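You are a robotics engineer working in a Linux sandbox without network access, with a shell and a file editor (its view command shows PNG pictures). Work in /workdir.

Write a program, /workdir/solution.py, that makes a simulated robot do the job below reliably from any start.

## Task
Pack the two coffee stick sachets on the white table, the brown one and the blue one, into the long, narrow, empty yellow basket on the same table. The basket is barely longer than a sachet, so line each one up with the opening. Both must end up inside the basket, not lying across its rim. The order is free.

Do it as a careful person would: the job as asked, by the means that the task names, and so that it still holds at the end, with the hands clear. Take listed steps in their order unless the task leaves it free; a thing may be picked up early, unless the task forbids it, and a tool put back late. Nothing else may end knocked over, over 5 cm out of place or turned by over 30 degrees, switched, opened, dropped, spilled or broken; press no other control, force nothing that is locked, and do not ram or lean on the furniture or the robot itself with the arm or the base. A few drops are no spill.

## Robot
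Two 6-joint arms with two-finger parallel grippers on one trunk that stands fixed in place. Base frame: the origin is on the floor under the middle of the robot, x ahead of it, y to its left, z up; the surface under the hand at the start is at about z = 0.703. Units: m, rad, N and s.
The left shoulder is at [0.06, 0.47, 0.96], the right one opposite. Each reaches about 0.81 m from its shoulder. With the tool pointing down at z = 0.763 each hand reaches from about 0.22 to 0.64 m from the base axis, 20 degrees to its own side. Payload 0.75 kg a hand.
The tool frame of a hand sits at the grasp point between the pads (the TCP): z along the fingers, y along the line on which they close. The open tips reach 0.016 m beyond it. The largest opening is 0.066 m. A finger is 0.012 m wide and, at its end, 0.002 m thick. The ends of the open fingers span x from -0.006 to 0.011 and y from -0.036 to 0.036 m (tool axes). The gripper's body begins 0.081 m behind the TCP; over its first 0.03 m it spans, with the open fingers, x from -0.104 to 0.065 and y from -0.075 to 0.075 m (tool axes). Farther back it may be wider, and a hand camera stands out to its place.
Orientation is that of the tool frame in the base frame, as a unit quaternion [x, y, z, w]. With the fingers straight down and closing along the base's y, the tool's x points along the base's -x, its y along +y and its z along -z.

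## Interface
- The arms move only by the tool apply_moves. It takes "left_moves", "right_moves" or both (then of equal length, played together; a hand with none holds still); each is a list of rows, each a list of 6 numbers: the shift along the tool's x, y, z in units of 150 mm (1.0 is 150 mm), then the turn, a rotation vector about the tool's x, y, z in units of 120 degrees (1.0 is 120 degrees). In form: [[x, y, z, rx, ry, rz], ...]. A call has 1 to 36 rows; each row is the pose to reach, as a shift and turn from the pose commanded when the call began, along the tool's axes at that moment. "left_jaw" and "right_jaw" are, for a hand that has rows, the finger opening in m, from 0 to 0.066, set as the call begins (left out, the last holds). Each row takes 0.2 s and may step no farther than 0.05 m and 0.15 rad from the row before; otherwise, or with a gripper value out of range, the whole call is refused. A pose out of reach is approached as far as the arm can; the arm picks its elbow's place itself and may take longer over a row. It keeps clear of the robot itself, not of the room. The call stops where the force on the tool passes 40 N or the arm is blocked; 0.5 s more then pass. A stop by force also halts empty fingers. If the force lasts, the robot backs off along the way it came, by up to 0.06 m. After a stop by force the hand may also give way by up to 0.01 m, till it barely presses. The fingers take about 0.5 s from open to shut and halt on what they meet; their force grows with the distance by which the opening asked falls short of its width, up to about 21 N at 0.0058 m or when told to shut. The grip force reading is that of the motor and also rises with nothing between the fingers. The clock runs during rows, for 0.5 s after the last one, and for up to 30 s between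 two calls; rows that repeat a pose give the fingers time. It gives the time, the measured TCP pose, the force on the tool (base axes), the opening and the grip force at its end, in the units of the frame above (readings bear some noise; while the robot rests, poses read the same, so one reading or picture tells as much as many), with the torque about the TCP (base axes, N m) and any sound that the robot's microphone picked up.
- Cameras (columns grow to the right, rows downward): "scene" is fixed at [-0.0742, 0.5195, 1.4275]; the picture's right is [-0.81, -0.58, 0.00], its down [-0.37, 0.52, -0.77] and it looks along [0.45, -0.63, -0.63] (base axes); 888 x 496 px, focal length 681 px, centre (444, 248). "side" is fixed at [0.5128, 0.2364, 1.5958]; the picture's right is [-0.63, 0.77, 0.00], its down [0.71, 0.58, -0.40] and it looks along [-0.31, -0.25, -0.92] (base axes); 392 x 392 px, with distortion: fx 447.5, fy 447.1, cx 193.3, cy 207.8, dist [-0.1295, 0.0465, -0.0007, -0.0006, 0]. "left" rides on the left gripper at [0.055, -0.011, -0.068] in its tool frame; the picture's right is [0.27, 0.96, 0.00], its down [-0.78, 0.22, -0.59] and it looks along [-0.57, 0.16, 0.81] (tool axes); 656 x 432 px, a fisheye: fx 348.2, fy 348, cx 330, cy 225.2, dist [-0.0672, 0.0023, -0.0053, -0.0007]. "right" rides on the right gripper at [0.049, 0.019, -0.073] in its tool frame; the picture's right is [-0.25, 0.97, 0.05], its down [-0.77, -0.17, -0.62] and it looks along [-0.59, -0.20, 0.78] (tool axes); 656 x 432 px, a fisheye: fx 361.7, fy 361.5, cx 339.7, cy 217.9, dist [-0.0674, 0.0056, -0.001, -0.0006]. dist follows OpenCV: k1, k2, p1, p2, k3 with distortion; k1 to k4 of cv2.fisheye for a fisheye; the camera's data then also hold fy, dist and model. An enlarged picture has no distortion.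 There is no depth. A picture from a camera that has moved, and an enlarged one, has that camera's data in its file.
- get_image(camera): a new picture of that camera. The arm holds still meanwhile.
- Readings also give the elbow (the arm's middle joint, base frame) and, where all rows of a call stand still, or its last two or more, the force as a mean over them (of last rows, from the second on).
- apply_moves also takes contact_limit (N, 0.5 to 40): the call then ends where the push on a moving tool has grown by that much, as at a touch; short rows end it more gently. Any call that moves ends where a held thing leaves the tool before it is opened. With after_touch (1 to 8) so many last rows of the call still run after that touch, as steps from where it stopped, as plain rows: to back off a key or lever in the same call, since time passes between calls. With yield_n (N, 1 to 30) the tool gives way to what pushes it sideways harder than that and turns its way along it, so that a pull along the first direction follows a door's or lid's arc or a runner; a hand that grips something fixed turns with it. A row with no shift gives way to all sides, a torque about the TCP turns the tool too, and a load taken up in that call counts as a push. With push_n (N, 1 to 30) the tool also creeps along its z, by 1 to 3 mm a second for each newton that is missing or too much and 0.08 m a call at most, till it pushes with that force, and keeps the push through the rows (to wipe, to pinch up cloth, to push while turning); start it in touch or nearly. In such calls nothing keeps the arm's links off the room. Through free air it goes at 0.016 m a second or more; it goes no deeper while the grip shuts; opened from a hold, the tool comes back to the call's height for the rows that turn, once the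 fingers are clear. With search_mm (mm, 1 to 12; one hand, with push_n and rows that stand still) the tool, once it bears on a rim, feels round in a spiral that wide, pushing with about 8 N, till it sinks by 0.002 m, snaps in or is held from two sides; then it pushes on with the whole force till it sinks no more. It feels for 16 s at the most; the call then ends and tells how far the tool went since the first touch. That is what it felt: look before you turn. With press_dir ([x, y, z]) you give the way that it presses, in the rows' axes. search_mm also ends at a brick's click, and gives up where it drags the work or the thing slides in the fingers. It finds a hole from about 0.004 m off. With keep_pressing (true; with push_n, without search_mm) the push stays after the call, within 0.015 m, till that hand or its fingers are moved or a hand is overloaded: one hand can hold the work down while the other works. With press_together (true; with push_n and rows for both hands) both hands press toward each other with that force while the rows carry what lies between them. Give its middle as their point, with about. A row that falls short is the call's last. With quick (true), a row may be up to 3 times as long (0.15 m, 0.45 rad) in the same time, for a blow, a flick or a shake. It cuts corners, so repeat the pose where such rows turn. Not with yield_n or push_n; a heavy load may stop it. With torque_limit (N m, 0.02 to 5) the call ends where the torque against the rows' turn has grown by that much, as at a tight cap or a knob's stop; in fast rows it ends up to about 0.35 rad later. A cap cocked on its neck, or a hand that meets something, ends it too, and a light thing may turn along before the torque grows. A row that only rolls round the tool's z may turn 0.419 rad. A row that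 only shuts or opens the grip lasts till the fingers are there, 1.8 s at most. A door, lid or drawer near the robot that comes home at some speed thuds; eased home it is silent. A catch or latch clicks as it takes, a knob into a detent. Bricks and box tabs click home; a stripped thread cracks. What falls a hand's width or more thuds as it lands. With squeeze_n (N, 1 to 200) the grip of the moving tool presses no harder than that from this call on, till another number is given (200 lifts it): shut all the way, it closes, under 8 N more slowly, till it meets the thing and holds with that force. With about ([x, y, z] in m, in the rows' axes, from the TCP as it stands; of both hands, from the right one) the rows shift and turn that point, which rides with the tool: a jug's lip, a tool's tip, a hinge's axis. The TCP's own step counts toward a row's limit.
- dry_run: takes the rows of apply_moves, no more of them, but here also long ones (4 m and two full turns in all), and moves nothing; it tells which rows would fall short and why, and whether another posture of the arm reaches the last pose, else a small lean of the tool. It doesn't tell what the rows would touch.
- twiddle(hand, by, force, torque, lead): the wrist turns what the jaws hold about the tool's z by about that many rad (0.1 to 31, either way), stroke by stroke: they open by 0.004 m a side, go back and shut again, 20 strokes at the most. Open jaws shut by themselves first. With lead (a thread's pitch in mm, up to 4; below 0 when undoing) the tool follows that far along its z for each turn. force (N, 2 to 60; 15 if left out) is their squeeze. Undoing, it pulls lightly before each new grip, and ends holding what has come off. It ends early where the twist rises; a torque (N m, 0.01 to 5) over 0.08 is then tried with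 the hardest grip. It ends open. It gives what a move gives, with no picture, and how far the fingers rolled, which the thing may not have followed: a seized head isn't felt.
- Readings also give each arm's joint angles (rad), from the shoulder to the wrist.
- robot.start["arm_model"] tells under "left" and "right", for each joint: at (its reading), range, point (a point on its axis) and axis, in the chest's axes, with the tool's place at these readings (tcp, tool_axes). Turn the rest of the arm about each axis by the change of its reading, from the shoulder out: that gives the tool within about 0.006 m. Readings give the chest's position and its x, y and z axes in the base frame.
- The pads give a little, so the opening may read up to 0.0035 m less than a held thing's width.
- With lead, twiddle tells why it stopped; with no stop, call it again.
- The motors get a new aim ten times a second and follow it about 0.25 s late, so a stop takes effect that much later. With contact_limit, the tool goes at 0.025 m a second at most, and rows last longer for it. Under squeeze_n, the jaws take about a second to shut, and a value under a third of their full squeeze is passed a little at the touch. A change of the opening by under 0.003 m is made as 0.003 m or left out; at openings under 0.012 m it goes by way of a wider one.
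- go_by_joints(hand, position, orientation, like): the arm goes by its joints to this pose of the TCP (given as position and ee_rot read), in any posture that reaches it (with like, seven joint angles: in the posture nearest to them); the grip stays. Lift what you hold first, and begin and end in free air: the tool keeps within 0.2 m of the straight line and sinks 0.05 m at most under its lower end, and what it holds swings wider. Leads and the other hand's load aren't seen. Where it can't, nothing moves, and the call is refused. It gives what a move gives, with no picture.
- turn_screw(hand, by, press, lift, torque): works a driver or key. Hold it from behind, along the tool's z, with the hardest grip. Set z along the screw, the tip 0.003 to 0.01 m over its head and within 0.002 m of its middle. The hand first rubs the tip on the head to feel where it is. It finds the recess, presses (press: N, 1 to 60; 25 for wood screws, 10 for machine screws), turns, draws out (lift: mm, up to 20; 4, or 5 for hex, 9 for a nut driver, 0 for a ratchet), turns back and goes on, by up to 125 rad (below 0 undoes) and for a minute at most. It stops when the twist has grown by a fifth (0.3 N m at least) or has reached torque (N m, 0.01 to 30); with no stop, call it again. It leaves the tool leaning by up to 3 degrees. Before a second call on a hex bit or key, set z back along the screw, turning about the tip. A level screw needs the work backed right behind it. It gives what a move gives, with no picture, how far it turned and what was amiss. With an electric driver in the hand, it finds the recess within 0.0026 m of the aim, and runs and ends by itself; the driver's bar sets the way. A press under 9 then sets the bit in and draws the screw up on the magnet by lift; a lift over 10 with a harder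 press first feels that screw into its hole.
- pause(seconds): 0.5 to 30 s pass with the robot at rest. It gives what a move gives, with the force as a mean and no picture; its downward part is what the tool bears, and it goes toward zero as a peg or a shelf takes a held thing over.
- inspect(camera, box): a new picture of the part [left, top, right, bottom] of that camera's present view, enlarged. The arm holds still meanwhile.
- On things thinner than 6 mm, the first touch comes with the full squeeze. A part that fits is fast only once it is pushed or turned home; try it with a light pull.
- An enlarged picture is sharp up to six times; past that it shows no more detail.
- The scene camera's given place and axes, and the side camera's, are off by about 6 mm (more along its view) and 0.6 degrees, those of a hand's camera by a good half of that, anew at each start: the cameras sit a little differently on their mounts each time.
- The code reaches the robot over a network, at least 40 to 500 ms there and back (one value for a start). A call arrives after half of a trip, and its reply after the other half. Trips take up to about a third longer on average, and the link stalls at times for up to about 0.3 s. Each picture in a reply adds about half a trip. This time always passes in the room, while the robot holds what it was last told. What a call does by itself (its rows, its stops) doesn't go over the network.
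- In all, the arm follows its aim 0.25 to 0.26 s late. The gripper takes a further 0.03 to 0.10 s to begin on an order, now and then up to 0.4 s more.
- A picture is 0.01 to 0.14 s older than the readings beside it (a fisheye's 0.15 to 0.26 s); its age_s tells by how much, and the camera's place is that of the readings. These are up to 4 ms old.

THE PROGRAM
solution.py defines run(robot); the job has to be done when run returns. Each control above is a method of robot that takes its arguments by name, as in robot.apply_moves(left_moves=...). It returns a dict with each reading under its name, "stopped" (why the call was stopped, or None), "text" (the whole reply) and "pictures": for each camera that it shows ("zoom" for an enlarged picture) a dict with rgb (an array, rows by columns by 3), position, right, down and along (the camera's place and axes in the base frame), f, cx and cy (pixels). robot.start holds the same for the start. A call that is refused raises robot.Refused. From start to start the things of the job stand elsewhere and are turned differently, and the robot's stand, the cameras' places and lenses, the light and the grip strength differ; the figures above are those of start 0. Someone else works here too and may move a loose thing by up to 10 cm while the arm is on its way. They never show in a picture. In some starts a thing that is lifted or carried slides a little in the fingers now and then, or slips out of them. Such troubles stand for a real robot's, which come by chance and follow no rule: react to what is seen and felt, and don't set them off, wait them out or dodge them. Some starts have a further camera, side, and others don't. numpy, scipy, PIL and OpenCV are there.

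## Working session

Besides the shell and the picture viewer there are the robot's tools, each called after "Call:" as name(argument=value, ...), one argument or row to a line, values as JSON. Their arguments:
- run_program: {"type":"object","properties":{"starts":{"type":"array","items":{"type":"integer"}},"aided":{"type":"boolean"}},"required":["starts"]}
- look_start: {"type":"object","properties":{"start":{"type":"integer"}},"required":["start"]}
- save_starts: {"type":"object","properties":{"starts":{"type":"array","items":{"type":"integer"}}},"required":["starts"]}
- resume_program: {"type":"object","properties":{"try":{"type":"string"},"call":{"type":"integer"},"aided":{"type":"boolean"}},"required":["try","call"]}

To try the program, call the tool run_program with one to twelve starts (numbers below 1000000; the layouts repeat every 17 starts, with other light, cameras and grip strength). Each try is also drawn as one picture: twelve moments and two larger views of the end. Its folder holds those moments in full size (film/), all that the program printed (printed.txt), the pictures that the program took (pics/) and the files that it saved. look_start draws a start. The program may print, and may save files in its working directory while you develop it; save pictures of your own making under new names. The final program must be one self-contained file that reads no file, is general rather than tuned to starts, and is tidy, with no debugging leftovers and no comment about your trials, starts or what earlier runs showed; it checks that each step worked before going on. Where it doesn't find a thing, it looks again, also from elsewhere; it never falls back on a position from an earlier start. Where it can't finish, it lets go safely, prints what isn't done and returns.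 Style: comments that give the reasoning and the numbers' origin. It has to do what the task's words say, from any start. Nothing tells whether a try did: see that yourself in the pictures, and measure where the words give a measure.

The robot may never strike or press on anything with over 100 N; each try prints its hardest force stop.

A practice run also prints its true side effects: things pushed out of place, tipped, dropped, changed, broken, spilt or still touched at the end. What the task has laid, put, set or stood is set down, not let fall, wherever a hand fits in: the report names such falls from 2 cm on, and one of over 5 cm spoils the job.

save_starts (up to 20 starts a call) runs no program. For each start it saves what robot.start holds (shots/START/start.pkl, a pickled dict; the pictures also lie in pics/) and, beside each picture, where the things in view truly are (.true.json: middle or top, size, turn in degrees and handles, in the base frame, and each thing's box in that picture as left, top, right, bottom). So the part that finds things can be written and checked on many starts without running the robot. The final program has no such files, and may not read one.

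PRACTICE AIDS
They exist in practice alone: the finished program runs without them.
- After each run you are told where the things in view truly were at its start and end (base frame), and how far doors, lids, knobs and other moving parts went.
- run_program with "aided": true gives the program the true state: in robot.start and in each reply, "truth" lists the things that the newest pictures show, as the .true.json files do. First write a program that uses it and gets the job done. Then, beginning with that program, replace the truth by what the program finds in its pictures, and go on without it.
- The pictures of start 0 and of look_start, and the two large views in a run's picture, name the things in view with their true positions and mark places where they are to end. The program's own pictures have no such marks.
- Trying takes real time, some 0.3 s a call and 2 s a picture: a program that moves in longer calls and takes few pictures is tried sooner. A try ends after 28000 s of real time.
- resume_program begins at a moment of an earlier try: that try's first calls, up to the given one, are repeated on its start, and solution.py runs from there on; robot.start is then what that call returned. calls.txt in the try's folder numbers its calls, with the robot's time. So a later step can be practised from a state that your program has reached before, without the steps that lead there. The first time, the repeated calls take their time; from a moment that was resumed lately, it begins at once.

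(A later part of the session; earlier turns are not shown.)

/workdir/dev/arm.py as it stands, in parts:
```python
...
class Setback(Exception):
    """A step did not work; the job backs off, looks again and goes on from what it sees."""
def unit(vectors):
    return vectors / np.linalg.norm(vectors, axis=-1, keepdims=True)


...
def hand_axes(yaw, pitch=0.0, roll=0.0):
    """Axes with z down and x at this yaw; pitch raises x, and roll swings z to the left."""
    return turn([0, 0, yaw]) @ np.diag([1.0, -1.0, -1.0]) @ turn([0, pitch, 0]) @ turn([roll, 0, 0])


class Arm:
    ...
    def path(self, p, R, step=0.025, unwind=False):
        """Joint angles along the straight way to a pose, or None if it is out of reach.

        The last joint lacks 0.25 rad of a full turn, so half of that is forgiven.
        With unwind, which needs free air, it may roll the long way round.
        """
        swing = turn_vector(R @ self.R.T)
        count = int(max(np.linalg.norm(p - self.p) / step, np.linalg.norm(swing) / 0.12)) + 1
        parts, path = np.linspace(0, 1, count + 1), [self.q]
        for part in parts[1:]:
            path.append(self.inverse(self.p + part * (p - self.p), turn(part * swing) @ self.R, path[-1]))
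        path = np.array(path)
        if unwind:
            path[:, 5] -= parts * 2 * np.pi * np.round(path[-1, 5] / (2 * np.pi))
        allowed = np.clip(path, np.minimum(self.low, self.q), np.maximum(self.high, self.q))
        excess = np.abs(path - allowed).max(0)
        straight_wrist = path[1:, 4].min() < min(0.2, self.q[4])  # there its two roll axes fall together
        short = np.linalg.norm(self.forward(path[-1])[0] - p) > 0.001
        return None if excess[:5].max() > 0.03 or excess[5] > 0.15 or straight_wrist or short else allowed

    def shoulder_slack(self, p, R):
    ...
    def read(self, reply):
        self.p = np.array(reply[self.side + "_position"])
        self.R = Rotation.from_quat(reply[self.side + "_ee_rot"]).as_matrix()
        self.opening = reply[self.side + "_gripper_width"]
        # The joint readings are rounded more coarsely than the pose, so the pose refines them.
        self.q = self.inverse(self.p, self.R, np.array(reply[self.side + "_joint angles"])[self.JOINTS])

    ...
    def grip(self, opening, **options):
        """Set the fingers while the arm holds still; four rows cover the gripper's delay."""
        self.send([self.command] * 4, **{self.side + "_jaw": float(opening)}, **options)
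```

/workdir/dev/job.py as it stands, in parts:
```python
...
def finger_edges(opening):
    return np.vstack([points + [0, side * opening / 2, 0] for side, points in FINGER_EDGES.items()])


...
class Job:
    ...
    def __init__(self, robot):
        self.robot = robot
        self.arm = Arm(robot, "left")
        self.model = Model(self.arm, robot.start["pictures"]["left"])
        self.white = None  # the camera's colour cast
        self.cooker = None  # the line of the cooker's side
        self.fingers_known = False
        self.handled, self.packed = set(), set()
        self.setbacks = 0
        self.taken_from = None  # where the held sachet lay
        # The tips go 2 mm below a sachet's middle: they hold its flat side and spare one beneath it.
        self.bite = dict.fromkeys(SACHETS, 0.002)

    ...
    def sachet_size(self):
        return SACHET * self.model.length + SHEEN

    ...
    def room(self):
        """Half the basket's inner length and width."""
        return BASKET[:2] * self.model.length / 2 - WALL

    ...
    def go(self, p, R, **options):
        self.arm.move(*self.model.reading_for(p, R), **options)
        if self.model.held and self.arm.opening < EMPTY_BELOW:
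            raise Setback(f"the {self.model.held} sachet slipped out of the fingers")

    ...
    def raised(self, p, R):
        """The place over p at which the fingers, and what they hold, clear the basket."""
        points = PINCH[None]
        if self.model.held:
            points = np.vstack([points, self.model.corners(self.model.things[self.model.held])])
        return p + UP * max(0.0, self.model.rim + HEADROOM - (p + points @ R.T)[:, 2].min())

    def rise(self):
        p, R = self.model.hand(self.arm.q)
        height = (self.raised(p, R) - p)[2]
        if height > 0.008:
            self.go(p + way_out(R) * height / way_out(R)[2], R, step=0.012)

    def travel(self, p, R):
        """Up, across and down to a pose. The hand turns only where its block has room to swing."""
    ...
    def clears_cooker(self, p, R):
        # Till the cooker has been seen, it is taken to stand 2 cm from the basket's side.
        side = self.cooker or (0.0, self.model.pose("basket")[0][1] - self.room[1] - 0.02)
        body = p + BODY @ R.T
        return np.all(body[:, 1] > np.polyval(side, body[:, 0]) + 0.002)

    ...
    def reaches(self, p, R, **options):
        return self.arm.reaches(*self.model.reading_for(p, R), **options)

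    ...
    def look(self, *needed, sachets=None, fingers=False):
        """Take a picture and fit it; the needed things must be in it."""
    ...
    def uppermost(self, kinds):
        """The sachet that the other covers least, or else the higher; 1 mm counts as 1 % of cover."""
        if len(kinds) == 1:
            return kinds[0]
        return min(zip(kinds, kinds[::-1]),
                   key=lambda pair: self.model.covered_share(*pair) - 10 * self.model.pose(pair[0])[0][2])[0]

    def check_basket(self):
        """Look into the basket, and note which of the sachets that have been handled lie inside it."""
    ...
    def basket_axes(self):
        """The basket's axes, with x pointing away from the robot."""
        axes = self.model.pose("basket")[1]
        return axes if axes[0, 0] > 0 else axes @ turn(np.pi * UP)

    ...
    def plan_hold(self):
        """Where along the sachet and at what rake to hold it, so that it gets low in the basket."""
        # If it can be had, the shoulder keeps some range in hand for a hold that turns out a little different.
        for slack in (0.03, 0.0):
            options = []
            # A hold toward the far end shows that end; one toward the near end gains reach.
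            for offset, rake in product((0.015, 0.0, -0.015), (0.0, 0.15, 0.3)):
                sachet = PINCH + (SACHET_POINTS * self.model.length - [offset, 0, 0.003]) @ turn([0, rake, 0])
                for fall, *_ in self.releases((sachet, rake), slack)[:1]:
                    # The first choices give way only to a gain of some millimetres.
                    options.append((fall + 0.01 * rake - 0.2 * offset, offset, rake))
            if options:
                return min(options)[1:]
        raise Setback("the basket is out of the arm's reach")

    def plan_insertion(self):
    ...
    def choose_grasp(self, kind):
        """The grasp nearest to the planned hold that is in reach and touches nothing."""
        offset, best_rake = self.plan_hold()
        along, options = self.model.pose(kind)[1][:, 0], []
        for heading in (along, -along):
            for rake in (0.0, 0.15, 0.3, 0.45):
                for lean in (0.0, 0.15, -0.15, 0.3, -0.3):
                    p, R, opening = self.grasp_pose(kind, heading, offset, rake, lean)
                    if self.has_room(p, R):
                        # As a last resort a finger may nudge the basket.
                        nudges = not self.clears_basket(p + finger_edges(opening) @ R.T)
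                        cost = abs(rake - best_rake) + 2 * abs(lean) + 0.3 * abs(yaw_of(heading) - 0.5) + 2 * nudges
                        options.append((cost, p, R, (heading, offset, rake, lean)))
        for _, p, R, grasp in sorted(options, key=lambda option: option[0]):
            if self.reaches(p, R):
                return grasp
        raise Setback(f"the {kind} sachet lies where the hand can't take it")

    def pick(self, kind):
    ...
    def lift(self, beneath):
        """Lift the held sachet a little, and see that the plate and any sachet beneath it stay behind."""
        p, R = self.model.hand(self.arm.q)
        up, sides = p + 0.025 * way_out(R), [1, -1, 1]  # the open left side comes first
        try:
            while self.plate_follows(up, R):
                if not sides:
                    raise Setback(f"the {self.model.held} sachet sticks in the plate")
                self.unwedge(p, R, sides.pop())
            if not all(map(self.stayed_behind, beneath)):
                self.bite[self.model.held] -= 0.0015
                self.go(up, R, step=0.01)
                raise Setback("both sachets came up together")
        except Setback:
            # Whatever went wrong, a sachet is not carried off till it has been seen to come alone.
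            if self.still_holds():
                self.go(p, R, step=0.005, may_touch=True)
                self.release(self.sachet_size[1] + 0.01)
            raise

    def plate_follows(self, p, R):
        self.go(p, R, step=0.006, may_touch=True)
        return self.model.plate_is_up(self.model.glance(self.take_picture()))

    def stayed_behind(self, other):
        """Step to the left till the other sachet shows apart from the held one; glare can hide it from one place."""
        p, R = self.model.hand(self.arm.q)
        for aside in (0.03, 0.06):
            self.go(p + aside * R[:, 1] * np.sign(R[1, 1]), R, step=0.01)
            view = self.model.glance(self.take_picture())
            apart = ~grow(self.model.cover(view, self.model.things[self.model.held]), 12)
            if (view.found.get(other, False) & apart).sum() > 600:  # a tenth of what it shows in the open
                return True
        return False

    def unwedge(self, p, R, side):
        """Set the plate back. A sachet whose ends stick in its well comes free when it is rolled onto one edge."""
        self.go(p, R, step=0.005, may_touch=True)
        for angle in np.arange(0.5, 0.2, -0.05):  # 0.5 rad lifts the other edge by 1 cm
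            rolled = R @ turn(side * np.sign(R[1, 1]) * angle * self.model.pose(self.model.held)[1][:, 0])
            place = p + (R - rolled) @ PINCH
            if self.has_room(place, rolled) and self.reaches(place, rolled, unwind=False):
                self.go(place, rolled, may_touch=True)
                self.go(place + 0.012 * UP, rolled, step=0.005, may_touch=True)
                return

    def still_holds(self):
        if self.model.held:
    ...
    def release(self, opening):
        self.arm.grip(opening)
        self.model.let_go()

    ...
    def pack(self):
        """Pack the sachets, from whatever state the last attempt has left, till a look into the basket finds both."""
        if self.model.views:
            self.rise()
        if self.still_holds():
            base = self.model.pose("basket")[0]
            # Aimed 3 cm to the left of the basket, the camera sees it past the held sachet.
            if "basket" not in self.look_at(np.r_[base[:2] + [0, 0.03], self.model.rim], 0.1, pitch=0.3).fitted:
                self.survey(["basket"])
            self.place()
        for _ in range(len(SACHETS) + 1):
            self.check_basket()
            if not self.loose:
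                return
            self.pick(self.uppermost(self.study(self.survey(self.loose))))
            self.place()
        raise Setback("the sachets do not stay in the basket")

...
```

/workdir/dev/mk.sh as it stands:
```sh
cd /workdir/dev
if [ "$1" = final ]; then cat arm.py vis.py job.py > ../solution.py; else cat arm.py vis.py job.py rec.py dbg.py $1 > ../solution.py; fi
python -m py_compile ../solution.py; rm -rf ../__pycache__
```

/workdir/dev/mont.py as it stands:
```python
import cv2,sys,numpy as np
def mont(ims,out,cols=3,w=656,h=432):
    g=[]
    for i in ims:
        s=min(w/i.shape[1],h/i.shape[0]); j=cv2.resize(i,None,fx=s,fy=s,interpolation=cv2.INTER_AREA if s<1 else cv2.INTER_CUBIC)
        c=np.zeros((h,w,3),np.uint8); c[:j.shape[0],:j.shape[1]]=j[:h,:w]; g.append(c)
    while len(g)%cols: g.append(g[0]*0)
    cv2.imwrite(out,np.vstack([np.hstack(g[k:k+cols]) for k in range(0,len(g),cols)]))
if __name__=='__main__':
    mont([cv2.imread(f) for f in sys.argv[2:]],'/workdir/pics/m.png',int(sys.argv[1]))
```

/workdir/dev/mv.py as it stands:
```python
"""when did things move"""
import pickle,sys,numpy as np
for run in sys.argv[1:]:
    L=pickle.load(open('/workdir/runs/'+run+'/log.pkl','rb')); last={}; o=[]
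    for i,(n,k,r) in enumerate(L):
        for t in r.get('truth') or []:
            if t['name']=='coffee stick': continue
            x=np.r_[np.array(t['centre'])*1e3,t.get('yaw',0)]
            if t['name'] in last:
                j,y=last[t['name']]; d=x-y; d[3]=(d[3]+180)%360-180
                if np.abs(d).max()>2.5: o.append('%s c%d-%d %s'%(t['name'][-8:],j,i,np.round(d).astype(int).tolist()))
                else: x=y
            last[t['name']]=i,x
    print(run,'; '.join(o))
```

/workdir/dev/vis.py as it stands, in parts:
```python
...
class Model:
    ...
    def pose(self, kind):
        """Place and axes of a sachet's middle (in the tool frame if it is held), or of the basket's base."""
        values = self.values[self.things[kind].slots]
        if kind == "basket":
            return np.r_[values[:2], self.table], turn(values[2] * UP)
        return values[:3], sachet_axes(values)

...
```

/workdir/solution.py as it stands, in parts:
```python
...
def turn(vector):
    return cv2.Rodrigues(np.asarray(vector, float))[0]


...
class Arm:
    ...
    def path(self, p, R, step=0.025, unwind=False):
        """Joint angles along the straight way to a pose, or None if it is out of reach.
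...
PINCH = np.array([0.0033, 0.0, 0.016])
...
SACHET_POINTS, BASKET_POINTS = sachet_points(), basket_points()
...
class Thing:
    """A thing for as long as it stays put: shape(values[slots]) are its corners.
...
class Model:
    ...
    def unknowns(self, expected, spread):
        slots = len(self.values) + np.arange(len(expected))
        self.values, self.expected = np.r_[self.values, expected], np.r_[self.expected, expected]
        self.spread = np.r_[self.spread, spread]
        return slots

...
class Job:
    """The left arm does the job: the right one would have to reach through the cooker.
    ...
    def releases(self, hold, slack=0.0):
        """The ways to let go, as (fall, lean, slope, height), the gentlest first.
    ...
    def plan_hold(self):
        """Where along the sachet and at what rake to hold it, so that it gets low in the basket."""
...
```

Call:
run_program(
  starts=[202,219,236,253,270],
  aided=true,
)

```text
start 202: the program ran to its end; ended at 170 s after 112 calls; force stops 0; side effects: none; picture: runs/025_start202/film.png
truly, at the start (base frame, m): coffee stick middle [0.438, 0.096, 0.717], turned -101.0 degrees; yellow basket middle [0.505, -0.058, 0.73], turned -166.0 degrees; coffee stick middle [0.442, 0.117, 0.712], turned -101.0 degrees; green noodle cooker cook key middle [0.457, -0.177, 0.962], slid to -0.0 (shut 0.0, open 0.003); green noodle cooker water key middle [0.457, -0.232, 0.962], slid to -0.0 (shut 0.0, open 0.003); green noodle cooker stop key middle [0.457, -0.287, 0.962], slid to -0.0 (shut 0.0, open 0.003); green noodle cooker middle [0.477, -0.232, 0.831], turned -90.0 degrees; green noodle cooker tank middle [0.623, -0.232, 0.85], turned -90.0 degrees; blue plate middle [0.441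, 0.115, 0.713], turned 169.0 degrees; bowl lid carton middle [0.711, 0.081, 1.075], turned 180.0 degrees; napkin box middle [0.72, 0.081, 0.839], turned 180.0 degrees; kettle switch middle [0.484, -0.516, 0.976], turned to 0.0 degrees (shut 0.0, open 14.0); electric kettle middle [0.559, -0.496, 1.029], turned -165.0 degrees; paper cup carton middle [0.77, -0.239, 0.967], turned -90.0 degrees; kettle base middle [0.584, -0.489, 0.95], turned -165.0 degrees; bag with spare napkins middle [0.67, 0.074, 1.277]
truly, at the end (base frame, m): coffee stick middle [0.511, -0.075, 0.71], turned -76.0 degrees; yellow basket middle [0.506, -0.056, 0.73], turned -166.0 degrees; coffee stick middle [0.501, -0.035, 0.71], turned 104.0 degrees; green noodle cooker water key middle [0.457, -0.232, 0.962], slid to -0.0 (shut 0.0, open 0.003); green noodle cooker stop key middle [0.457, -0.287, 0.962], slid to -0.0 (shut 0.0, open 0.003); green noodle cooker cook key middle [0.457, -0.177, 0.962], slid to -0.0 (shut 0.0, open 0.003); blue plate middle [0.444, 0.116, 0.713], turned 170.0 degrees; green noodle cooker middle [0.477, -0.232, 0.831], turned -90.0 degrees; kettle switch middle [0.484, -0.516, 0.976], turned to 0.0 degrees (shut 0.0, open 14.0); bowl lid carton middle [0.711, 0.081, 1.075], turned 180.0 degrees; napkin box middle [0.72, 0.081, 0.839], turned 180.0 degrees; electric kettle middle [0.559, -0.496, 1.029], turned -165.0 degrees
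truly, parts that move: green noodle cooker cook key slides from 0 (shut) to 3 (open) mm: -0 at the start, -0 to -0 on the way, -0 at the end; green noodle cooker water key slides from 0 (shut) to 3 (open) mm: -0 at the start, -0 to -0 on the way, -0 at the end; green noodle cooker stop key slides from 0 (shut) to 3 (open) mm: -0 at the start, -0 to -0 on the way, -0 at the end; kettle switch turns from 0 (shut) to 14 (open) degrees: 0 at the start, 0 to 0 on the way, 0 at the end
Both sachets lie in the basket.

start 219: the program ran to its end; ended at 199 s after 174 calls; force stops 0; side effects: none; picture: runs/025_start219/film.png
truly, at the start (base frame, m): coffee stick middle [0.438, 0.096, 0.717], turned -101.0 degrees; yellow basket middle [0.505, -0.058, 0.73], turned -166.0 degrees; coffee stick middle [0.442, 0.117, 0.712], turned -101.0 degrees; green noodle cooker cook key middle [0.457, -0.177, 0.962], slid to -0.0 (shut 0.0, open 0.003); green noodle cooker water key middle [0.457, -0.232, 0.962], slid to -0.0 (shut 0.0, open 0.003); green noodle cooker stop key middle [0.457, -0.287, 0.962], slid to -0.0 (shut 0.0, open 0.003); green noodle cooker middle [0.477, -0.232, 0.831], turned -90.0 degrees; blue plate middle [0.441, 0.115, 0.713], turned 169.0 degrees; bowl lid carton middle [0.711, 0.081, 1.075], turned 180.0 degrees; green noodle cooker tank middle [0.623, -0.232, 0.85], turned -90.0 degrees; bag with spare napkins middle [0.67, 0.074, 1.277]
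truly, at the end (base frame, m): coffee stick middle [0.511, -0.068, 0.71], turned -74.0 degrees; yellow basket middle [0.508, -0.053, 0.73], turned -167.0 degrees; coffee stick middle [0.51, -0.069, 0.717], turned -83.0 degrees; green noodle cooker water key middle [0.457, -0.232, 0.962], slid to -0.0 (shut 0.0, open 0.003); green noodle cooker stop key middle [0.457, -0.287, 0.962], slid to -0.0 (shut 0.0, open 0.003); green noodle cooker cook key middle [0.457, -0.177, 0.962], slid to -0.0 (shut 0.0, open 0.003); blue plate middle [0.441, 0.118, 0.713], turned 175.0 degrees; kettle switch middle [0.484, -0.516, 0.976], turned to 0.0 degrees (shut 0.0, open 14.0); green noodle cooker middle [0.477, -0.232, 0.831], turned -90.0 degrees; bowl lid carton middle [0.711, 0.081, 1.075], turned 180.0 degrees; napkin box middle [0.72, 0.081, 0.839], turned 180.0 degrees; electric kettle middle [0.559, -0.496, 1.029], turned -165.0 degrees; kettle lid middle [0.581, -0.491, 1.108], turned to -0.0 degrees (shut 0.0, open 82.0)
truly, parts that move: green noodle cooker cook key slides from 0 (shut) to 3 (open) mm: -0 at the start, -0 to -0 on the way, -0 at the end; green noodle cooker water key slides from 0 (shut) to 3 (open) mm: -0 at the start, -0 to -0 on the way, -0 at the end; green noodle cooker stop key slides from 0 (shut) to 3 (open) mm: -0 at the start, -0 to -0 on the way, -0 at the end; kettle lid turns from 0 (shut) to 82 (open) degrees: -0 at the start, -0 to -0 on the way, -0 at the end; kettle switch turns from 0 (shut) to 14 (open) degrees: 0 at the start, 0 to 0 on the way, 0 at the end
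Setback: the blue sachet did not go all the way in.
Setback: held like this, the sachet can't be got into the basket.
Both sachets lie in the basket.

start 236: the program ran to its end; ended at 134 s after 116 calls; force stops 0; side effects: none; picture: runs/025_start236/film.png
truly, at the start (base frame, m): coffee stick middle [0.438, 0.096, 0.717], turned -101.0 degrees; yellow basket middle [0.505, -0.058, 0.73], turned -166.0 degrees; coffee stick middle [0.442, 0.117, 0.712], turned -101.0 degrees; green noodle cooker cook key middle [0.457, -0.177, 0.962], slid to -0.0 (shut 0.0, open 0.003); green noodle cooker water key middle [0.457, -0.232, 0.962], slid to -0.0 (shut 0.0, open 0.003); green noodle cooker stop key middle [0.457, -0.287, 0.962], slid to -0.0 (shut 0.0, open 0.003); green noodle cooker middle [0.477, -0.232, 0.831], turned -90.0 degrees; blue plate middle [0.441, 0.115, 0.713], turned 169.0 degrees; green noodle cooker tank middle [0.623, -0.232, 0.85], turned -90.0 degrees; bowl lid carton middle [0.711, 0.081, 1.075], turned 180.0 degrees; bag with spare napkins middle [0.67, 0.074, 1.277]; electric kettle middle [0.559, -0.496, 1.029], turned -165.0 degrees
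truly, at the end (base frame, m): coffee stick middle [0.509, -0.067, 0.71], turned -69.0 degrees; yellow basket middle [0.504, -0.053, 0.73], turned -166.0 degrees; coffee stick middle [0.508, -0.069, 0.717], turned -79.0 degrees; green noodle cooker water key middle [0.457, -0.232, 0.962], slid to -0.0 (shut 0.0, open 0.003); green noodle cooker stop key middle [0.457, -0.287, 0.962], slid to -0.0 (shut 0.0, open 0.003); green noodle cooker cook key middle [0.457, -0.177, 0.962], slid to -0.0 (shut 0.0, open 0.003); blue plate middle [0.441, 0.119, 0.713], turned 168.0 degrees; green noodle cooker middle [0.477, -0.232, 0.831], turned -90.0 degrees; bowl lid carton middle [0.711, 0.081, 1.075], turned 180.0 degrees; napkin box middle [0.72, 0.081, 0.839], turned 180.0 degrees; electric kettle middle [0.559, -0.496, 1.029], turned -165.0 degrees; kettle lid middle [0.581, -0.491, 1.108], turned to -0.0 degrees (shut 0.0, open 82.0)
truly, parts that move: green noodle cooker cook key slides from 0 (shut) to 3 (open) mm: -0 at the start, -0 to -0 on the way, -0 at the end; green noodle cooker water key slides from 0 (shut) to 3 (open) mm: -0 at the start, -0 to -0 on the way, -0 at the end; green noodle cooker stop key slides from 0 (shut) to 3 (open) mm: -0 at the start, -0 to -0 on the way, -0 at the end; kettle switch turns from 0 (shut) to 14 (open) degrees: 0 at the start, 0 to 0 on the way, 0 at the end; kettle lid turns from 0 (shut) to 82 (open) degrees: -0 at the start, -0 to -0 on the way, -0 at the end
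Both sachets lie in the basket.

start 253: the program ran to its end; ended at 213 s after 163 calls; force stops 0; side effects: none; picture: runs/025_start253/film.png
truly, at the start (base frame, m): coffee stick middle [0.438, 0.096, 0.717], turned -101.0 degrees; yellow basket middle [0.505, -0.058, 0.73], turned -166.0 degrees; coffee stick middle [0.442, 0.117, 0.712], turned -101.0 degrees; green noodle cooker cook key middle [0.457, -0.177, 0.962], slid to -0.0 (shut 0.0, open 0.003); green noodle cooker water key middle [0.457, -0.232, 0.962], slid to -0.0 (shut 0.0, open 0.003); green noodle cooker stop key middle [0.457, -0.287, 0.962], slid to -0.0 (shut 0.0, open 0.003); green noodle cooker middle [0.477, -0.232, 0.831], turned -90.0 degrees; blue plate middle [0.441, 0.115, 0.713], turned 169.0 degrees; green noodle cooker tank middle [0.623, -0.232, 0.85], turned -90.0 degrees; bowl lid carton middle [0.711, 0.081, 1.075], turned 180.0 degrees; bag with spare napkins middle [0.67, 0.074, 1.277]; napkin box middle [0.72, 0.081, 0.839], turned 180.0 degrees; blackout curtain middle [0.43, 0.62, 1.229], its own corners [[0.87, 0.616, 0.052], [0.024, 0.62, 0.047], [-0.014, 0.62, 2.412], [0.833, 0.62, 2.419]], 1% lying open
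truly, at the end (base frame, m): coffee stick middle [0.506, -0.058, 0.71], turned -84.0 degrees; yellow basket middle [0.505, -0.058, 0.73], turned -166.0 degrees; coffee stick middle [0.508, -0.077, 0.715], turned -78.0 degrees; green noodle cooker water key middle [0.457, -0.232, 0.962], slid to -0.0 (shut 0.0, open 0.003); green noodle cooker stop key middle [0.457, -0.287, 0.962], slid to -0.0 (shut 0.0, open 0.003); green noodle cooker cook key middle [0.457, -0.177, 0.962], slid to -0.0 (shut 0.0, open 0.003); blue plate middle [0.445, 0.115, 0.713], turned 163.0 degrees; kettle switch middle [0.484, -0.516, 0.976], turned to 0.0 degrees (shut 0.0, open 14.0); green noodle cooker middle [0.477, -0.232, 0.831], turned -90.0 degrees; bowl lid carton middle [0.711, 0.081, 1.075], turned 180.0 degrees; napkin box middle [0.72, 0.081, 0.839], turned 180.0 degrees; electric kettle middle [0.559, -0.496, 1.029], turned -165.0 degrees; kettle lid middle [0.581, -0.491, 1.108], turned to -0.0 degrees (shut 0.0, open 82.0)
truly, parts that move: green noodle cooker cook key slides from 0 (shut) to 3 (open) mm: -0 at the start, -0 to -0 on the way, -0 at the end; green noodle cooker water key slides from 0 (shut) to 3 (open) mm: -0 at the start, -0 to -0 on the way, -0 at the end; green noodle cooker stop key slides from 0 (shut) to 3 (open) mm: -0 at the start, -0 to -0 on the way, -0 at the end; kettle switch turns from 0 (shut) to 14 (open) degrees: 0 at the start, 0 to 0 on the way, 0 at the end; kettle lid turns from 0 (shut) to 82 (open) degrees: -0 at the start, -0 to -0 on the way, -0 at the end
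Setback: a move was stopped (stopped in row 7 (left hand): the held thing left the tool; the commanded pose is now the measured one).
Setback: a move was stopped (stopped in row 7 (left hand): the held thing left the tool; the commanded pose is now the measured one).
Both sachets lie in the basket.

start 270: the program ran to its end; ended at 145 s after 114 calls; force stops 0; side effects: none; picture: runs/025_start270/film.png
truly, at the start (base frame, m): coffee stick middle [0.438, 0.096, 0.717], turned -101.0 degrees; yellow basket middle [0.505, -0.058, 0.73], turned -166.0 degrees; coffee stick middle [0.442, 0.117, 0.712], turned -101.0 degrees; green noodle cooker cook key middle [0.457, -0.177, 0.962], slid to -0.0 (shut 0.0, open 0.003); green noodle cooker water key middle [0.457, -0.232, 0.962], slid to -0.0 (shut 0.0, open 0.003); green noodle cooker stop key middle [0.457, -0.287, 0.962], slid to -0.0 (shut 0.0, open 0.003); green noodle cooker middle [0.477, -0.232, 0.831], turned -90.0 degrees; blue plate middle [0.441, 0.115, 0.713], turned 169.0 degrees; green noodle cooker tank middle [0.623, -0.232, 0.85], turned -90.0 degrees; bowl lid carton middle [0.711, 0.081, 1.075], turned 180.0 degrees; napkin box middle [0.72, 0.081, 0.839], turned 180.0 degrees; electric kettle middle [0.559, -0.496, 1.029], turned -165.0 degrees; kettle base middle [0.584, -0.489, 0.95], turned -165.0 degrees
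truly, at the end (base frame, m): coffee stick middle [0.51, -0.068, 0.71], turned -76.0 degrees; yellow basket middle [0.506, -0.05, 0.73], turned -165.0 degrees; coffee stick middle [0.511, -0.069, 0.717], turned -75.0 degrees; green noodle cooker water key middle [0.457, -0.232, 0.962], slid to -0.0 (shut 0.0, open 0.003); green noodle cooker stop key middle [0.457, -0.287, 0.962], slid to -0.0 (shut 0.0, open 0.003); green noodle cooker cook key middle [0.457, -0.177, 0.962], slid to -0.0 (shut 0.0, open 0.003); blue plate middle [0.442, 0.11, 0.713], turned 172.0 degrees; kettle switch middle [0.484, -0.516, 0.976], turned to 0.0 degrees (shut 0.0, open 14.0); green noodle cooker middle [0.477, -0.232, 0.831], turned -90.0 degrees; bowl lid carton middle [0.711, 0.081, 1.075], turned 180.0 degrees; napkin box middle [0.72, 0.081, 0.839], turned 180.0 degrees; electric kettle middle [0.559, -0.496, 1.029], turned -165.0 degrees; kettle lid middle [0.581, -0.491, 1.108], turned to -0.0 degrees (shut 0.0, open 82.0)
truly, parts that move: green noodle cooker cook key slides from 0 (shut) to 3 (open) mm: -0 at the start, -0 to -0 on the way, -0 at the end; green noodle cooker water key slides from 0 (shut) to 3 (open) mm: -0 at the start, -0 to -0 on the way, -0 at the end; green noodle cooker stop key slides from 0 (shut) to 3 (open) mm: -0 at the start, -0 to -0 on the way, -0 at the end; kettle switch turns from 0 (shut) to 14 (open) degrees: 0 at the start, 0 to 0 on the way, 0 at the end; kettle lid turns from 0 (shut) to 82 (open) degrees: -0 at the start, -0 to -0 on the way, -0 at the end
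Both sachets lie in the basket.
```

```bash
cd /workdir && for s in 202 219 236 253 270; do echo "$s: $(grep 'ROLL\|ratio\|SETB' runs/025_start$s/dbg.txt | cut -c1-22 | uniq | tr -s ' ' | tr '\n' ';')"; done; grep -B14 -A8 'did not go' runs/025_start219/dbg.txt | cut -c1-175
```

```text
202:  plate ratio 1.00; plate ratio 1.27; ROLL 0.00; ROLL 0.35; plate ratio 1.00;
219:  plate ratio 1.00; plate ratio 1.27; ROLL 0.00; ROLL 0.40; plate ratio 1.00;SETBACK the blue sache;SETBACK held like this; plate ratio 1.01;
236:  plate ratio 1.01; plate ratio 1.28; ROLL 0.00; ROLL 0.40; plate ratio 1.00;
253: SETBACK a move was sto; plate ratio 1.00;SETBACK a move was sto; plate ratio 1.00;
270:  plate ratio 1.00; plate ratio 1.28; ROLL 0.00; ROLL 0.40; plate ratio 1.00;
   ROLL 0.40
   go go2<unwedge<uw<lift<pick z 32.8 err -0.7 2.2 -2.9 rot 126.7 q 0.78 0.51 -3.02 w 18.6 
   go plate_follows<lift<pick z 47.0 err 0.3 1.6 -2.9 rot 7.2 q 0.82 0.80 -2.47 w 18.6 
   plate ratio 1.00
V20 c95 pick fit=ba,bl,pl bad= new= held -11.0 -0.1 12.2 | 0.01 -0.14 0.02 rel -21.5 180.8 77.8 true -24.5 182.2 79.0 tilt 3 dyaw -26 B 506 -56 703 t0
   plan lean 0.55 0.35@39 0.20@28 0.15@30 wall 68/69 cpu 0.1
   go travel<place z 114.7 err -0.1 3.3 -5.8 rot 15.9 q 1.00 0.50 -1.82 w 18.6 
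V21 c101 place fit=ba,bl bad= new= held -11.0 0.5 12.0 | 0.01 -0.14 0.01 rel 20.1 5.8 96.0 true 20.8 5.5 96.0 tilt 37 dyaw -12 B 506 -56 703 t0
   plan lean 0.60 0.35@38 0.10@38 0.05@38 wall 67/69 cpu 0.0
   go creep<place z 76.2 err 0.3 -0.9 0.3 rot 5.2 q 1.02 0.31 -1.67 w 18.6 
V22 c108 look_while_inserting<pla fit=ba,bl bad= new= held -11.0 0.5 12.0 | 0.01 -0.14 0.01 rel -1.5 -0.9 62.4 true -0.5 -1.9 63.0 tilt 40 dyaw -14 B 506 -56 703 t0 R181/0.7
   go place z 62.2 err 1.7 -0.9 4.2 rot 15.0 q 1.14 0.53 -2.07 w 18.6 
   go place z 59.2 err 3.2 -2.3 6.0 rot 21.7 q 1.18 0.60 -2.10 w 18.6 
V23 c111 place fit=ba,bl bad= new= held -11.0 0.5 12.0 | 0.01 -0.14 0.01 rel 5.2 -15.4 56.4 true 3.2 -17.2 54.0 tilt 36 dyaw -1 B 508 -57 702 t0 R196/0.6
SETBACK the blue sachet did not go all the way in
   grip 0.0 -> 18.7 6.2
V24 c116  fit=ba,bl,pl bad= new= held -10.6 0.0 12.9 | 0.02 -0.01 0.01 rel -12.7 40.6 143.2 true -12.8 40.6 144.0 tilt 30 dyaw -14 B 508 -57 702 t0
V25 c119 put_down<plan_insertion< fit=ba,bl,pl bad= new= held -11.1 -0.1 14.1 | 0.02 -0.03 0.01 rel -18.9 181.6 100.4 true -21.5 181.2 103.0 tilt 12 dyaw -12 B 508 -57 702 t0
   go put_down<plan_insertion< z 30.3 err 2.7 -2.1 3.3 rot 18.3 q 0.91 0.94 -2.34 w 18.7 
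   grip 30.5 -> 30.7 0.1
   go rise<put_down<plan_inser z 91.8 err 1.8 -3.8 4.3 rot 17.3 q 0.79 1.05 -2.35 w 30.7 
SETBACK held like this, the sachet can't be got into the basket
V26 c128 check_basket fit=ba,pl bad=bl,br new= true 511 -71 8 t0;441 120 11 t2
```

```bash
cd /workdir && python - <<'E'
import glob,re,numpy as np
E=[];N=[]
for d in sorted(glob.glob('/workdir/runs/0[12]*')):
    if d.split('/')[-1][:3]<'017': continue
    try: L=open(d+'/dbg.txt').read().split('\n')
    except: continue
    for a,b in zip(L,L[1:]):
        if b.startswith('   go place') and not a.startswith('   go place'):
            E.append([float(x) for x in b.split('err')[1].split()[:3]]); N.append(d.split('/')[-1])
E=np.array(E); print(len(E),E.mean(0).round(2),E.std(0).round(2)); print(np.percentile(E,[1,5,50,95,99],axis=0).round(1))
for e,n in zip(E,N):
    if abs(e[0])>2.5: print(n,e)
E
```

```text
104 [ 0.33  0.38 -0.04] [1.11 1.21 1.86]
[[-2.4 -1.9 -3.5]
 [-1.5 -1.6 -3.2]
 [ 0.4  0.2  0. ]
 [ 2.2  2.3  2.8]
 [ 2.6  3.   4.7]]
017_start32 [ 2.6 -0.1  2.2]
019_start104 [-2.6  1.4 -2.8]
020_start114 [ 2.8 -1.6  2. ]
```

```bash
cd /workdir && export OMP_NUM_THREADS=1 OPENBLAS_NUM_THREADS=1; sh dev/mk.sh final; cat > dev/feas.py <<'E'
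import sys,pickle,json,glob; sys.path.insert(0,'/workdir'); sys.dont_write_bytecode=True
from solution import *
rows=[]
for s in range(17):
    T={}
    for f in glob.glob('/workdir/shots/%d/pics/*.true.json'%s):
        d=json.load(open(f)); d=d if isinstance(d,list) else d.get('things') or list(d.values())[0]
        for t in d: T[t['name']]=t
    B=T['yellow basket']; c=T['green noodle cooker']; b=B['centre']; P=T['blue plate']['centre']
    wall=b[1]-c['centre'][1]-c['size'][0]/2-(b[0]-c['centre'][0])*np.radians(c['yaw']+90)
    yaw=(B['yaw']-c['yaw'])%180-90; a=np.radians(yaw); sz=sorted(B['size'][:2])
    rows.append((s,b[0]*1e3,b[1]*1e3,yaw,wall*1e3,1e3*(wall-sz[0]/2*np.cos(a)-sz[1]/2*abs(np.sin(a))),sz[1]*1e3,1e3*(b[0]-c['centre'][0]),1e3*c['centre'][0],1e3*c['centre'][1]))
if len(sys.argv)>1:
    print('s x y relyaw wall gap len dx cx cy'); print(np.round(rows).astype(int))
class R_: 
    start=pickle.load(open('/workdir/shots/0/start.pkl','rb')); Refused=KeyError
j=Job(R_); m=j.model
def feas(x,y,yaw,wall,L):
    m.values[m.length_slot]=L
    m.things['basket']=Thing('basket',np.r_[m.unknowns([x,y,yaw],[1,1,1]),m.table_slot,m.length_slot],basket_shape)
    j.cooker=(0,y-wall)
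    try: o,r=j.plan_hold()
    except Setback: return '  --- '
    s=PINCH + (SACHET_POINTS * m.length - [o, 0, 0.003]) @ turn([0, r, 0])
    w=j.releases((s,r))[0]; return '%2.0f/%.2f'%(1e3*(w[3]-m.table),w[1])
for L in (0.107,0.127):
  for yaw in (-0.35,0,0.35):
    for gap in (0.008,0.018):
        wall=gap+L*(0.317*np.cos(yaw)+0.547*abs(np.sin(yaw)))
        print(L,yaw,gap,[feas(x,-0.06,yaw,wall,L) for x in (0.36,0.44,0.48,0.5,0.52,0.54)])
E
python dev/feas.py 1
```

```text
s x y relyaw wall gap len dx cx cy
[[   0  366   -5  -26   76   17  123  -61  427 -187]
 [   1  375   10    3   66   23  136 -127  502 -150]
 [   2  402  -48    8   80   31  138   -2  404 -235]
 [   3  399  -49    2   60   18  140   -8  407 -217]
 [   4  440   58    8   98   49  138   11  429 -148]
 [   5  365   -3   -5   80   40  122  -92  457 -187]
 [   6  441   -5   -5   64   24  121  -91  532 -171]
 [   7  413  -16   -7   82   38  127  -56  469 -208]
 [   8  435  -47    7   68   22  132  -35  470 -223]
 [   9  421   71    2   73   34  129  -45  466 -104]
 [  10  424  -44   -4   92   48  136   21  403 -242]
 [  11  388   -8  -15   72   21  126  -32  420 -190]
 [  12  361   29    5   83   43  122  -61  422 -163]
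 [  13  405   71   -5   96   55  122  -53  458 -126]
 [  14  368   28    6   76   33  126  -26  394 -155]
 [  15  505  -58   14   67   18  121   28  477 -232]
 [  16  471   22   14   68   18  126   17  454 -155]]
0.107 -0.35 0.008 ['12/0.30', '16/0.20', '18/0.15', '26/0.10', '28/0.25', '  --- ']
0.107 -0.35 0.018 ['10/0.15', '12/0.10', '18/0.10', '26/0.10', '28/0.25', '  --- ']
0.107 0 0.008 ['20/0.45', '20/0.45', '28/0.50', '38/0.50', '38/0.55', '40/0.60']
0.107 0 0.018 ['16/0.40', '16/0.40', '20/0.40', '28/0.40', '36/0.45', '40/0.60']
0.107 0.35 0.008 ['22/0.35', '20/0.40', '26/0.50', '38/0.55', '38/0.60', '  --- ']
0.107 0.35 0.018 ['18/0.20', '14/0.35', '26/0.50', '38/0.55', '38/0.60', '  --- ']
0.127 -0.35 0.008 [' 8/0.20', '12/0.10', '18/0.10', '22/0.10', '28/0.25', '  --- ']
0.127 -0.35 0.018 [' 6/0.10', '12/0.05', '18/0.10', '22/0.10', '28/0.25', '  --- ']
0.127 0 0.008 ['28/0.45', '24/0.45', '32/0.45', '36/0.50', '42/0.50', '46/0.60']
0.127 0 0.018 ['22/0.35', '14/0.35', '20/0.40', '32/0.45', '36/0.40', '46/0.60']
0.127 0.35 0.008 ['20/0.25', '16/0.35', '24/0.50', '34/0.60', '46/0.70', '48/0.70']
0.127 0.35 0.018 ['16/0.15', '14/0.35', '24/0.50', '34/0.60', '46/0.70', '48/0.70']
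```

```bash
cd /workdir && python - <<'E'
import sys; sys.path.insert(0,'dev'); from ed import sub
sub('job.py','''        """Where along the sachet and at what rake to hold it, so that it gets low in the basket."""
''','''        """Where along the sachet and at what rake to hold it, so that it gets low in the basket; None if it can't."""
''','''        raise Setback("the basket is out of the arm's reach")
''','''        return None
''','''        offset, best_rake = self.plan_hold()
''','''        hold = self.plan_hold()
        if hold is None:
            raise Setback("the basket is out of the arm's reach")
        offset, best_rake = hold
''','''        self.setbacks = 0
''','''        self.setbacks, self.put_downs, self.basket_drawn = 0, 0, False
''','''        self.release(self.sachet_size[1] + 0.01)
        self.rise()
''','''        self.release(self.sachet_size[1] + 0.01)
        self.put_downs += 1
        self.rise()

    def draw_basket_nearer(self):
        """Hook the shut fingers behind the near wall and pull by 3 cm, well within the 5 cm that a thing may shift."""
        base, axes = self.model.pose("basket")[0], self.basket_axes()
        for pitch, lean in product((0.0, 0.15, 0.3, 0.45), (0.0, 0.2, 0.4, 0.6)):
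            R = hand_axes(0, pitch, -lean)
            fingers = finger_edges(0.0) @ R.T
            # The lowest 15 mm of the fingers go under the rim, 8 mm from the middle of the near wall.
            x, y, z = fingers[fingers[:, 2] < fingers[:, 2].min() + 0.015].T
            p = base + axes @ [0.008 - self.room[0] - x.min(), -y.mean(), self.model.rim - base[2] - z.max()]
            R = axes @ R
            if self.clears_cooker(p, R) and self.reaches(p, R):
                break
        else:
            raise Setback("the basket is out of the arm's reach")
        self.arm.grip(0.0)
        self.travel(self.raised(p, R), R)
        self.look("basket")
        if np.linalg.norm(self.model.pose("basket")[0] - base) > 0.006:
            raise Setback("the basket is not where it was seen")
        self.go(p, R, step=0.008, may_touch=True)
        self.basket_drawn = True
        for distance in (0.038, 0.03):  # the second step comes off the wall again
            self.go(p + distance * unit(np.array([-2.0, 1.0, 0.0])), R, step=0.005, may_touch=True)  # off the cooker
        self.rise()
        self.check_basket()
''','''            self.pick(self.uppermost(''','''            if not self.basket_drawn and (self.put_downs > 1 or self.plan_hold() is None):
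                self.draw_basket_nearer()
            self.pick(self.uppermost(''')
E
cat > dev/x.py <<'E'

_ph=Job.plan_hold
Job.plan_hold=lambda j: _ph(j) if j.basket_drawn else None
E
sh dev/mk.sh x.py
```

```text
(no output)
```

Call:
run_program(
  starts=[287,220],
  aided=true,
)

```text
start 287: the program ran to its end; ended at 167 s after 142 calls; force stops 0; side effects: none; picture: runs/026_start287/film.png
truly, at the start (base frame, m): coffee stick middle [0.438, 0.096, 0.717], turned -101.0 degrees; yellow basket middle [0.505, -0.058, 0.73], turned -166.0 degrees; coffee stick middle [0.442, 0.117, 0.712], turned -101.0 degrees; green noodle cooker cook key middle [0.457, -0.177, 0.962], slid to -0.0 (shut 0.0, open 0.003); green noodle cooker water key middle [0.457, -0.232, 0.962], slid to -0.0 (shut 0.0, open 0.003); green noodle cooker stop key middle [0.457, -0.287, 0.962], slid to -0.0 (shut 0.0, open 0.003); green noodle cooker middle [0.477, -0.232, 0.831], turned -90.0 degrees; bowl lid carton middle [0.711, 0.081, 1.075], turned 180.0 degrees; green noodle cooker tank middle [0.623, -0.232, 0.85], turned -90.0 degrees; blue plate middle [0.441, 0.115, 0.713], turned 169.0 degrees; blackout curtain middle [0.43, 0.62, 1.229], its own corners [[0.87, 0.616, 0.052], [0.024, 0.62, 0.047], [-0.014, 0.62, 2.412], [0.833, 0.62, 2.419]], 1% lying open; bag with spare napkins middle [0.67, 0.074, 1.277]; napkin box middle [0.72, 0.081, 0.839], turned 180.0 degrees; kettle switch middle [0.484, -0.516, 0.976], turned to 0.0 degrees (shut 0.0, open 14.0); electric kettle middle [0.559, -0.496, 1.029], turned -165.0 degrees; kettle base middle [0.584, -0.489, 0.95], turned -165.0 degrees
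truly, at the end (base frame, m): coffee stick middle [0.434, -0.047, 0.71], turned -77.0 degrees; yellow basket middle [0.43, -0.036, 0.73], turned -164.0 degrees; coffee stick middle [0.435, -0.05, 0.717], turned -75.0 degrees; green noodle cooker water key middle [0.457, -0.232, 0.962], slid to -0.0 (shut 0.0, open 0.003); green noodle cooker stop key middle [0.457, -0.287, 0.962], slid to -0.0 (shut 0.0, open 0.003); green noodle cooker cook key middle [0.457, -0.177, 0.962], slid to -0.0 (shut 0.0, open 0.003); blue plate middle [0.439, 0.117, 0.713], turned 174.0 degrees; kettle switch middle [0.484, -0.516, 0.976], turned to 0.0 degrees (shut 0.0, open 14.0); green noodle cooker middle [0.477, -0.232, 0.831], turned -90.0 degrees; bowl lid carton middle [0.711, 0.081, 1.075], turned 180.0 degrees; napkin box middle [0.72, 0.081, 0.839], turned 180.0 degrees; electric kettle middle [0.559, -0.496, 1.029], turned -165.0 degrees; kettle lid middle [0.581, -0.491, 1.108], turned to -0.0 degrees (shut 0.0, open 82.0)
truly, parts that move: green noodle cooker cook key slides from 0 (shut) to 3 (open) mm: -0 at the start, -0 to -0 on the way, -0 at the end; green noodle cooker water key slides from 0 (shut) to 3 (open) mm: -0 at the start, -0 to -0 on the way, -0 at the end; green noodle cooker stop key slides from 0 (shut) to 3 (open) mm: -0 at the start, -0 to -0 on the way, -0 at the end; kettle switch turns from 0 (shut) to 14 (open) degrees: 0 at the start, 0 to 0 on the way, 0 at the end; kettle lid turns from 0 (shut) to 82 (open) degrees: -0 at the start, -0 to -0 on the way, -0 at the end
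Setback: the basket is not where it was seen.
Both sachets lie in the basket.

start 220: the program ran to its end; ended at 180 s after 131 calls; force stops 0; side effects: none; picture: runs/026_start220/film.png
truly, at the start (base frame, m): coffee stick middle [0.366, 0.181, 0.728], turned 87.0 degrees; yellow basket middle [0.471, 0.022, 0.734], turned 20.0 degrees; coffee stick middle [0.375, 0.167, 0.722], turned -18.0 degrees; green noodle cooker cook key middle [0.428, -0.103, 0.965], slid to -0.0 (shut 0.0, open 0.003); green noodle cooker water key middle [0.434, -0.157, 0.965], slid to -0.0 (shut 0.0, open 0.003); green noodle cooker stop key middle [0.439, -0.212, 0.965], slid to -0.0 (shut 0.0, open 0.003); green noodle cooker middle [0.454, -0.155, 0.834], turned -84.0 degrees; green noodle cooker tank middle [0.599, -0.141, 0.853], turned -84.0 degrees; bowl lid carton middle [0.653, 0.179, 1.089], turned -174.0 degrees; napkin box middle [0.663, 0.18, 0.849], turned -174.0 degrees; blue plate middle [0.366, 0.175, 0.715], turned 178.0 degrees; blackout curtain middle [0.32, 0.687, 1.232], its own corners [[0.758, 0.728, 0.054], [-0.084, 0.646, 0.05], [-0.122, 0.642, 2.415], [0.721, 0.728, 2.422]], 1% lying open; paper cup carton middle [0.746, -0.133, 0.941], turned -84.0 degrees; kettle switch middle [0.489, -0.438, 0.979], turned to 0.0 degrees (shut 0.0, open 14.0); electric kettle middle [0.562, -0.41, 1.032], turned -159.0 degrees; kettle base middle [0.586, -0.401, 0.953], turned -159.0 degrees
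truly, at the end (base frame, m): coffee stick middle [0.456, 0.013, 0.713], turned 111.0 degrees; yellow basket middle [0.453, 0.027, 0.734], turned 21.0 degrees; coffee stick middle [0.458, 0.019, 0.721], turned -68.0 degrees; green noodle cooker stop key middle [0.439, -0.212, 0.965], slid to -0.0 (shut 0.0, open 0.003); green noodle cooker water key middle [0.434, -0.157, 0.965], slid to -0.0 (shut 0.0, open 0.003); blue plate middle [0.366, 0.175, 0.715], turned 179.0 degrees; green noodle cooker cook key middle [0.428, -0.103, 0.965], slid to -0.0 (shut 0.0, open 0.003); bowl lid carton middle [0.653, 0.179, 1.089], turned -174.0 degrees; kettle switch middle [0.489, -0.438, 0.979], turned to 0.0 degrees (shut 0.0, open 14.0); napkin box middle [0.663, 0.18, 0.849], turned -174.0 degrees; black tea box middle [0.463, -0.524, 0.956], turned -174.0 degrees; green noodle cooker middle [0.454, -0.155, 0.834], turned -84.0 degrees; electric kettle middle [0.562, -0.41, 1.032], turned -159.0 degrees; kettle lid middle [0.583, -0.402, 1.111], turned to -0.0 degrees (shut 0.0, open 82.0); bag with spare napkins middle [0.615, 0.169, 1.289]; kettle base middle [0.586, -0.401, 0.953], turned -159.0 degrees
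truly, parts that move: green noodle cooker cook key slides from 0 (shut) to 3 (open) mm: -0 at the start, -0 to -0 on the way, -0 at the end; green noodle cooker water key slides from 0 (shut) to 3 (open) mm: -0 at the start, -0 to -0 on the way, -0 at the end; green noodle cooker stop key slides from 0 (shut) to 3 (open) mm: -0 at the start, -0 to -0 on the way, -0 at the end; kettle switch turns from 0 (shut) to 14 (open) degrees: 0 at the start, 0 to 0 on the way, 0 at the end; kettle lid turns from 0 (shut) to 82 (open) degrees: -0 at the start, -0 to -0 on the way, -0 at the end
Setback: the basket is not where it was seen.
Both sachets lie in the basket.
```

```bash
cd /workdir && python dev/mv.py 026_start287 026_start220 | cut -c1-600; for s in 287 220; do head -16 runs/026_start$s/dbg.txt | cut -c1-110; done; python dev/mont.py 2 runs/026_start287/v0{1,2,3,4}.jpg
```

```text
026_start287 w basket c16-17 [-54, 17, 0, 0]; w basket c30-31 [-21, 4, 0, 2]; ue plate c64-65 [-1, 3, 0, 0]; ue plate c109-110 [-2, -1, 19, 0]; ue plate c111-112 [3, -2, -19, -1]; ue plate c113-114 [1, -3, 0, 8]; ue plate c114-115 [-3, 3, 4, -1]; ue plate c115-116 [0, 2, -4, -1]
026_start220 w basket c24-25 [-17, 1, 0, 0]; w basket c79-80 [-1, 3, 0, 1]
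V0 c8 survey<check_basket fit=ba,bl,br,pl bad= new= br 450 93 22 -0.20 -0.02 -0.00 bl 454 114 21 -0.20 0.00 0.
   go travel<check_basket z 177.8 err 1.2 3.4 -3.7 rot 12.9 q 0.90 0.87 -1.77 w 65.9 
V1 c11 check_basket fit=ba,bl,pl bad=br new= bl 436 111 13 -0.22 0.01 -0.04 true 438 96 15 t13;442 117 10 t0
V2 c14 check_basket fit=ba,bl,br,pl bad= new= br 428 97 18 -0.21 0.00 -0.02 bl 433 117 13 -0.21 0.02 -0.02 tru
PACKED set()
   grip 0.0 -> 0.0 18.3
V3 c18 draw_basket_nearer fit=ba,pl bad= new=ba true 438 96 14 t13;442 117 9 t0
SETBACK the basket is not where it was seen
   go travel<check_basket z 180.8 err -3.6 0.1 -16.5 rot 27.6 q 0.91 1.10 -1.84 w 65.5 
V4 c22 check_basket fit=ba,bl,br,pl bad= new=ba br 426 89 17 -0.20 -0.01 -0.05 bl 431 109 13 -0.21 0.01 -0.04 
V5 c25 check_basket fit=ba,bl,br,pl bad= new= br 428 88 16 -0.20 0.00 -0.08 bl 432 108 13 -0.20 0.02 -0.09 tru
PACKED set()
   grip 0.0 -> 0.0 18.5
   go travel<draw_basket_neare z 90.0 err 3.4 0.2 13.2 rot 17.5 q 0.91 0.81 -2.05 w 0.0 
V6 c29 draw_basket_nearer fit=ba,pl bad= new= true 438 96 14 t13;442 117 9 t0
   go draw_basket_nearer z 54.6 err 2.0 -2.0 1.9 rot 13.5 q 0.99 0.72 -2.07 w 0.0 
V0 c8 survey<check_basket fit=ba,bl,br,pl bad= new= br 354 191 28 0.01 -0.01 0.00 bl 364 177 25 1.30 0.03 0.00
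V1 c11 check_basket fit=ba,bl,br,pl bad= new= br 367 194 30 -0.03 -0.05 0.01 bl 377 181 24 1.27 0.01 -0.06 tru
PACKED set()
   grip 0.0 -> 0.0 21.0
V2 c15 draw_basket_nearer fit=ba,pl bad=bl new= true 366 181 23 t6;375 167 17 t6
SETBACK the basket is not where it was seen
   go travel<check_basket z 177.2 err -1.2 0.1 -8.1 rot 18.3 q 0.70 1.06 -1.91 w 66.0 
V3 c19 check_basket fit=ba,bl,br,pl bad= new= br 369 188 30 -0.03 -0.04 0.01 bl 378 175 23 1.26 0.00 -0.10 tru
PACKED set()
   grip 0.0 -> 0.0 21.2
V4 c23 draw_basket_nearer fit=ba,pl bad= new= true 366 181 23 t6;375 167 17 t6
   go draw_basket_nearer z 58.0 err 0.8 0.1 2.1 rot 10.1 q 0.83 0.62 -2.17 w 0.0 
   go draw_basket_nearer z 58.0 err -0.4 1.9 -1.4 rot 7.6 q 0.74 0.51 -2.20 w 0.0 
   go draw_basket_nearer z 58.0 err 0.8 2.0 0.7 rot 14.2 q 0.75 0.53 -2.18 w 0.0 
V5 c31 check_basket<draw_basket fit=ba,bl,br,pl bad= new=ba br 367 188 30 -0.03 -0.04 0.01 bl 376 175 23 1.26 
PACKED set()
```

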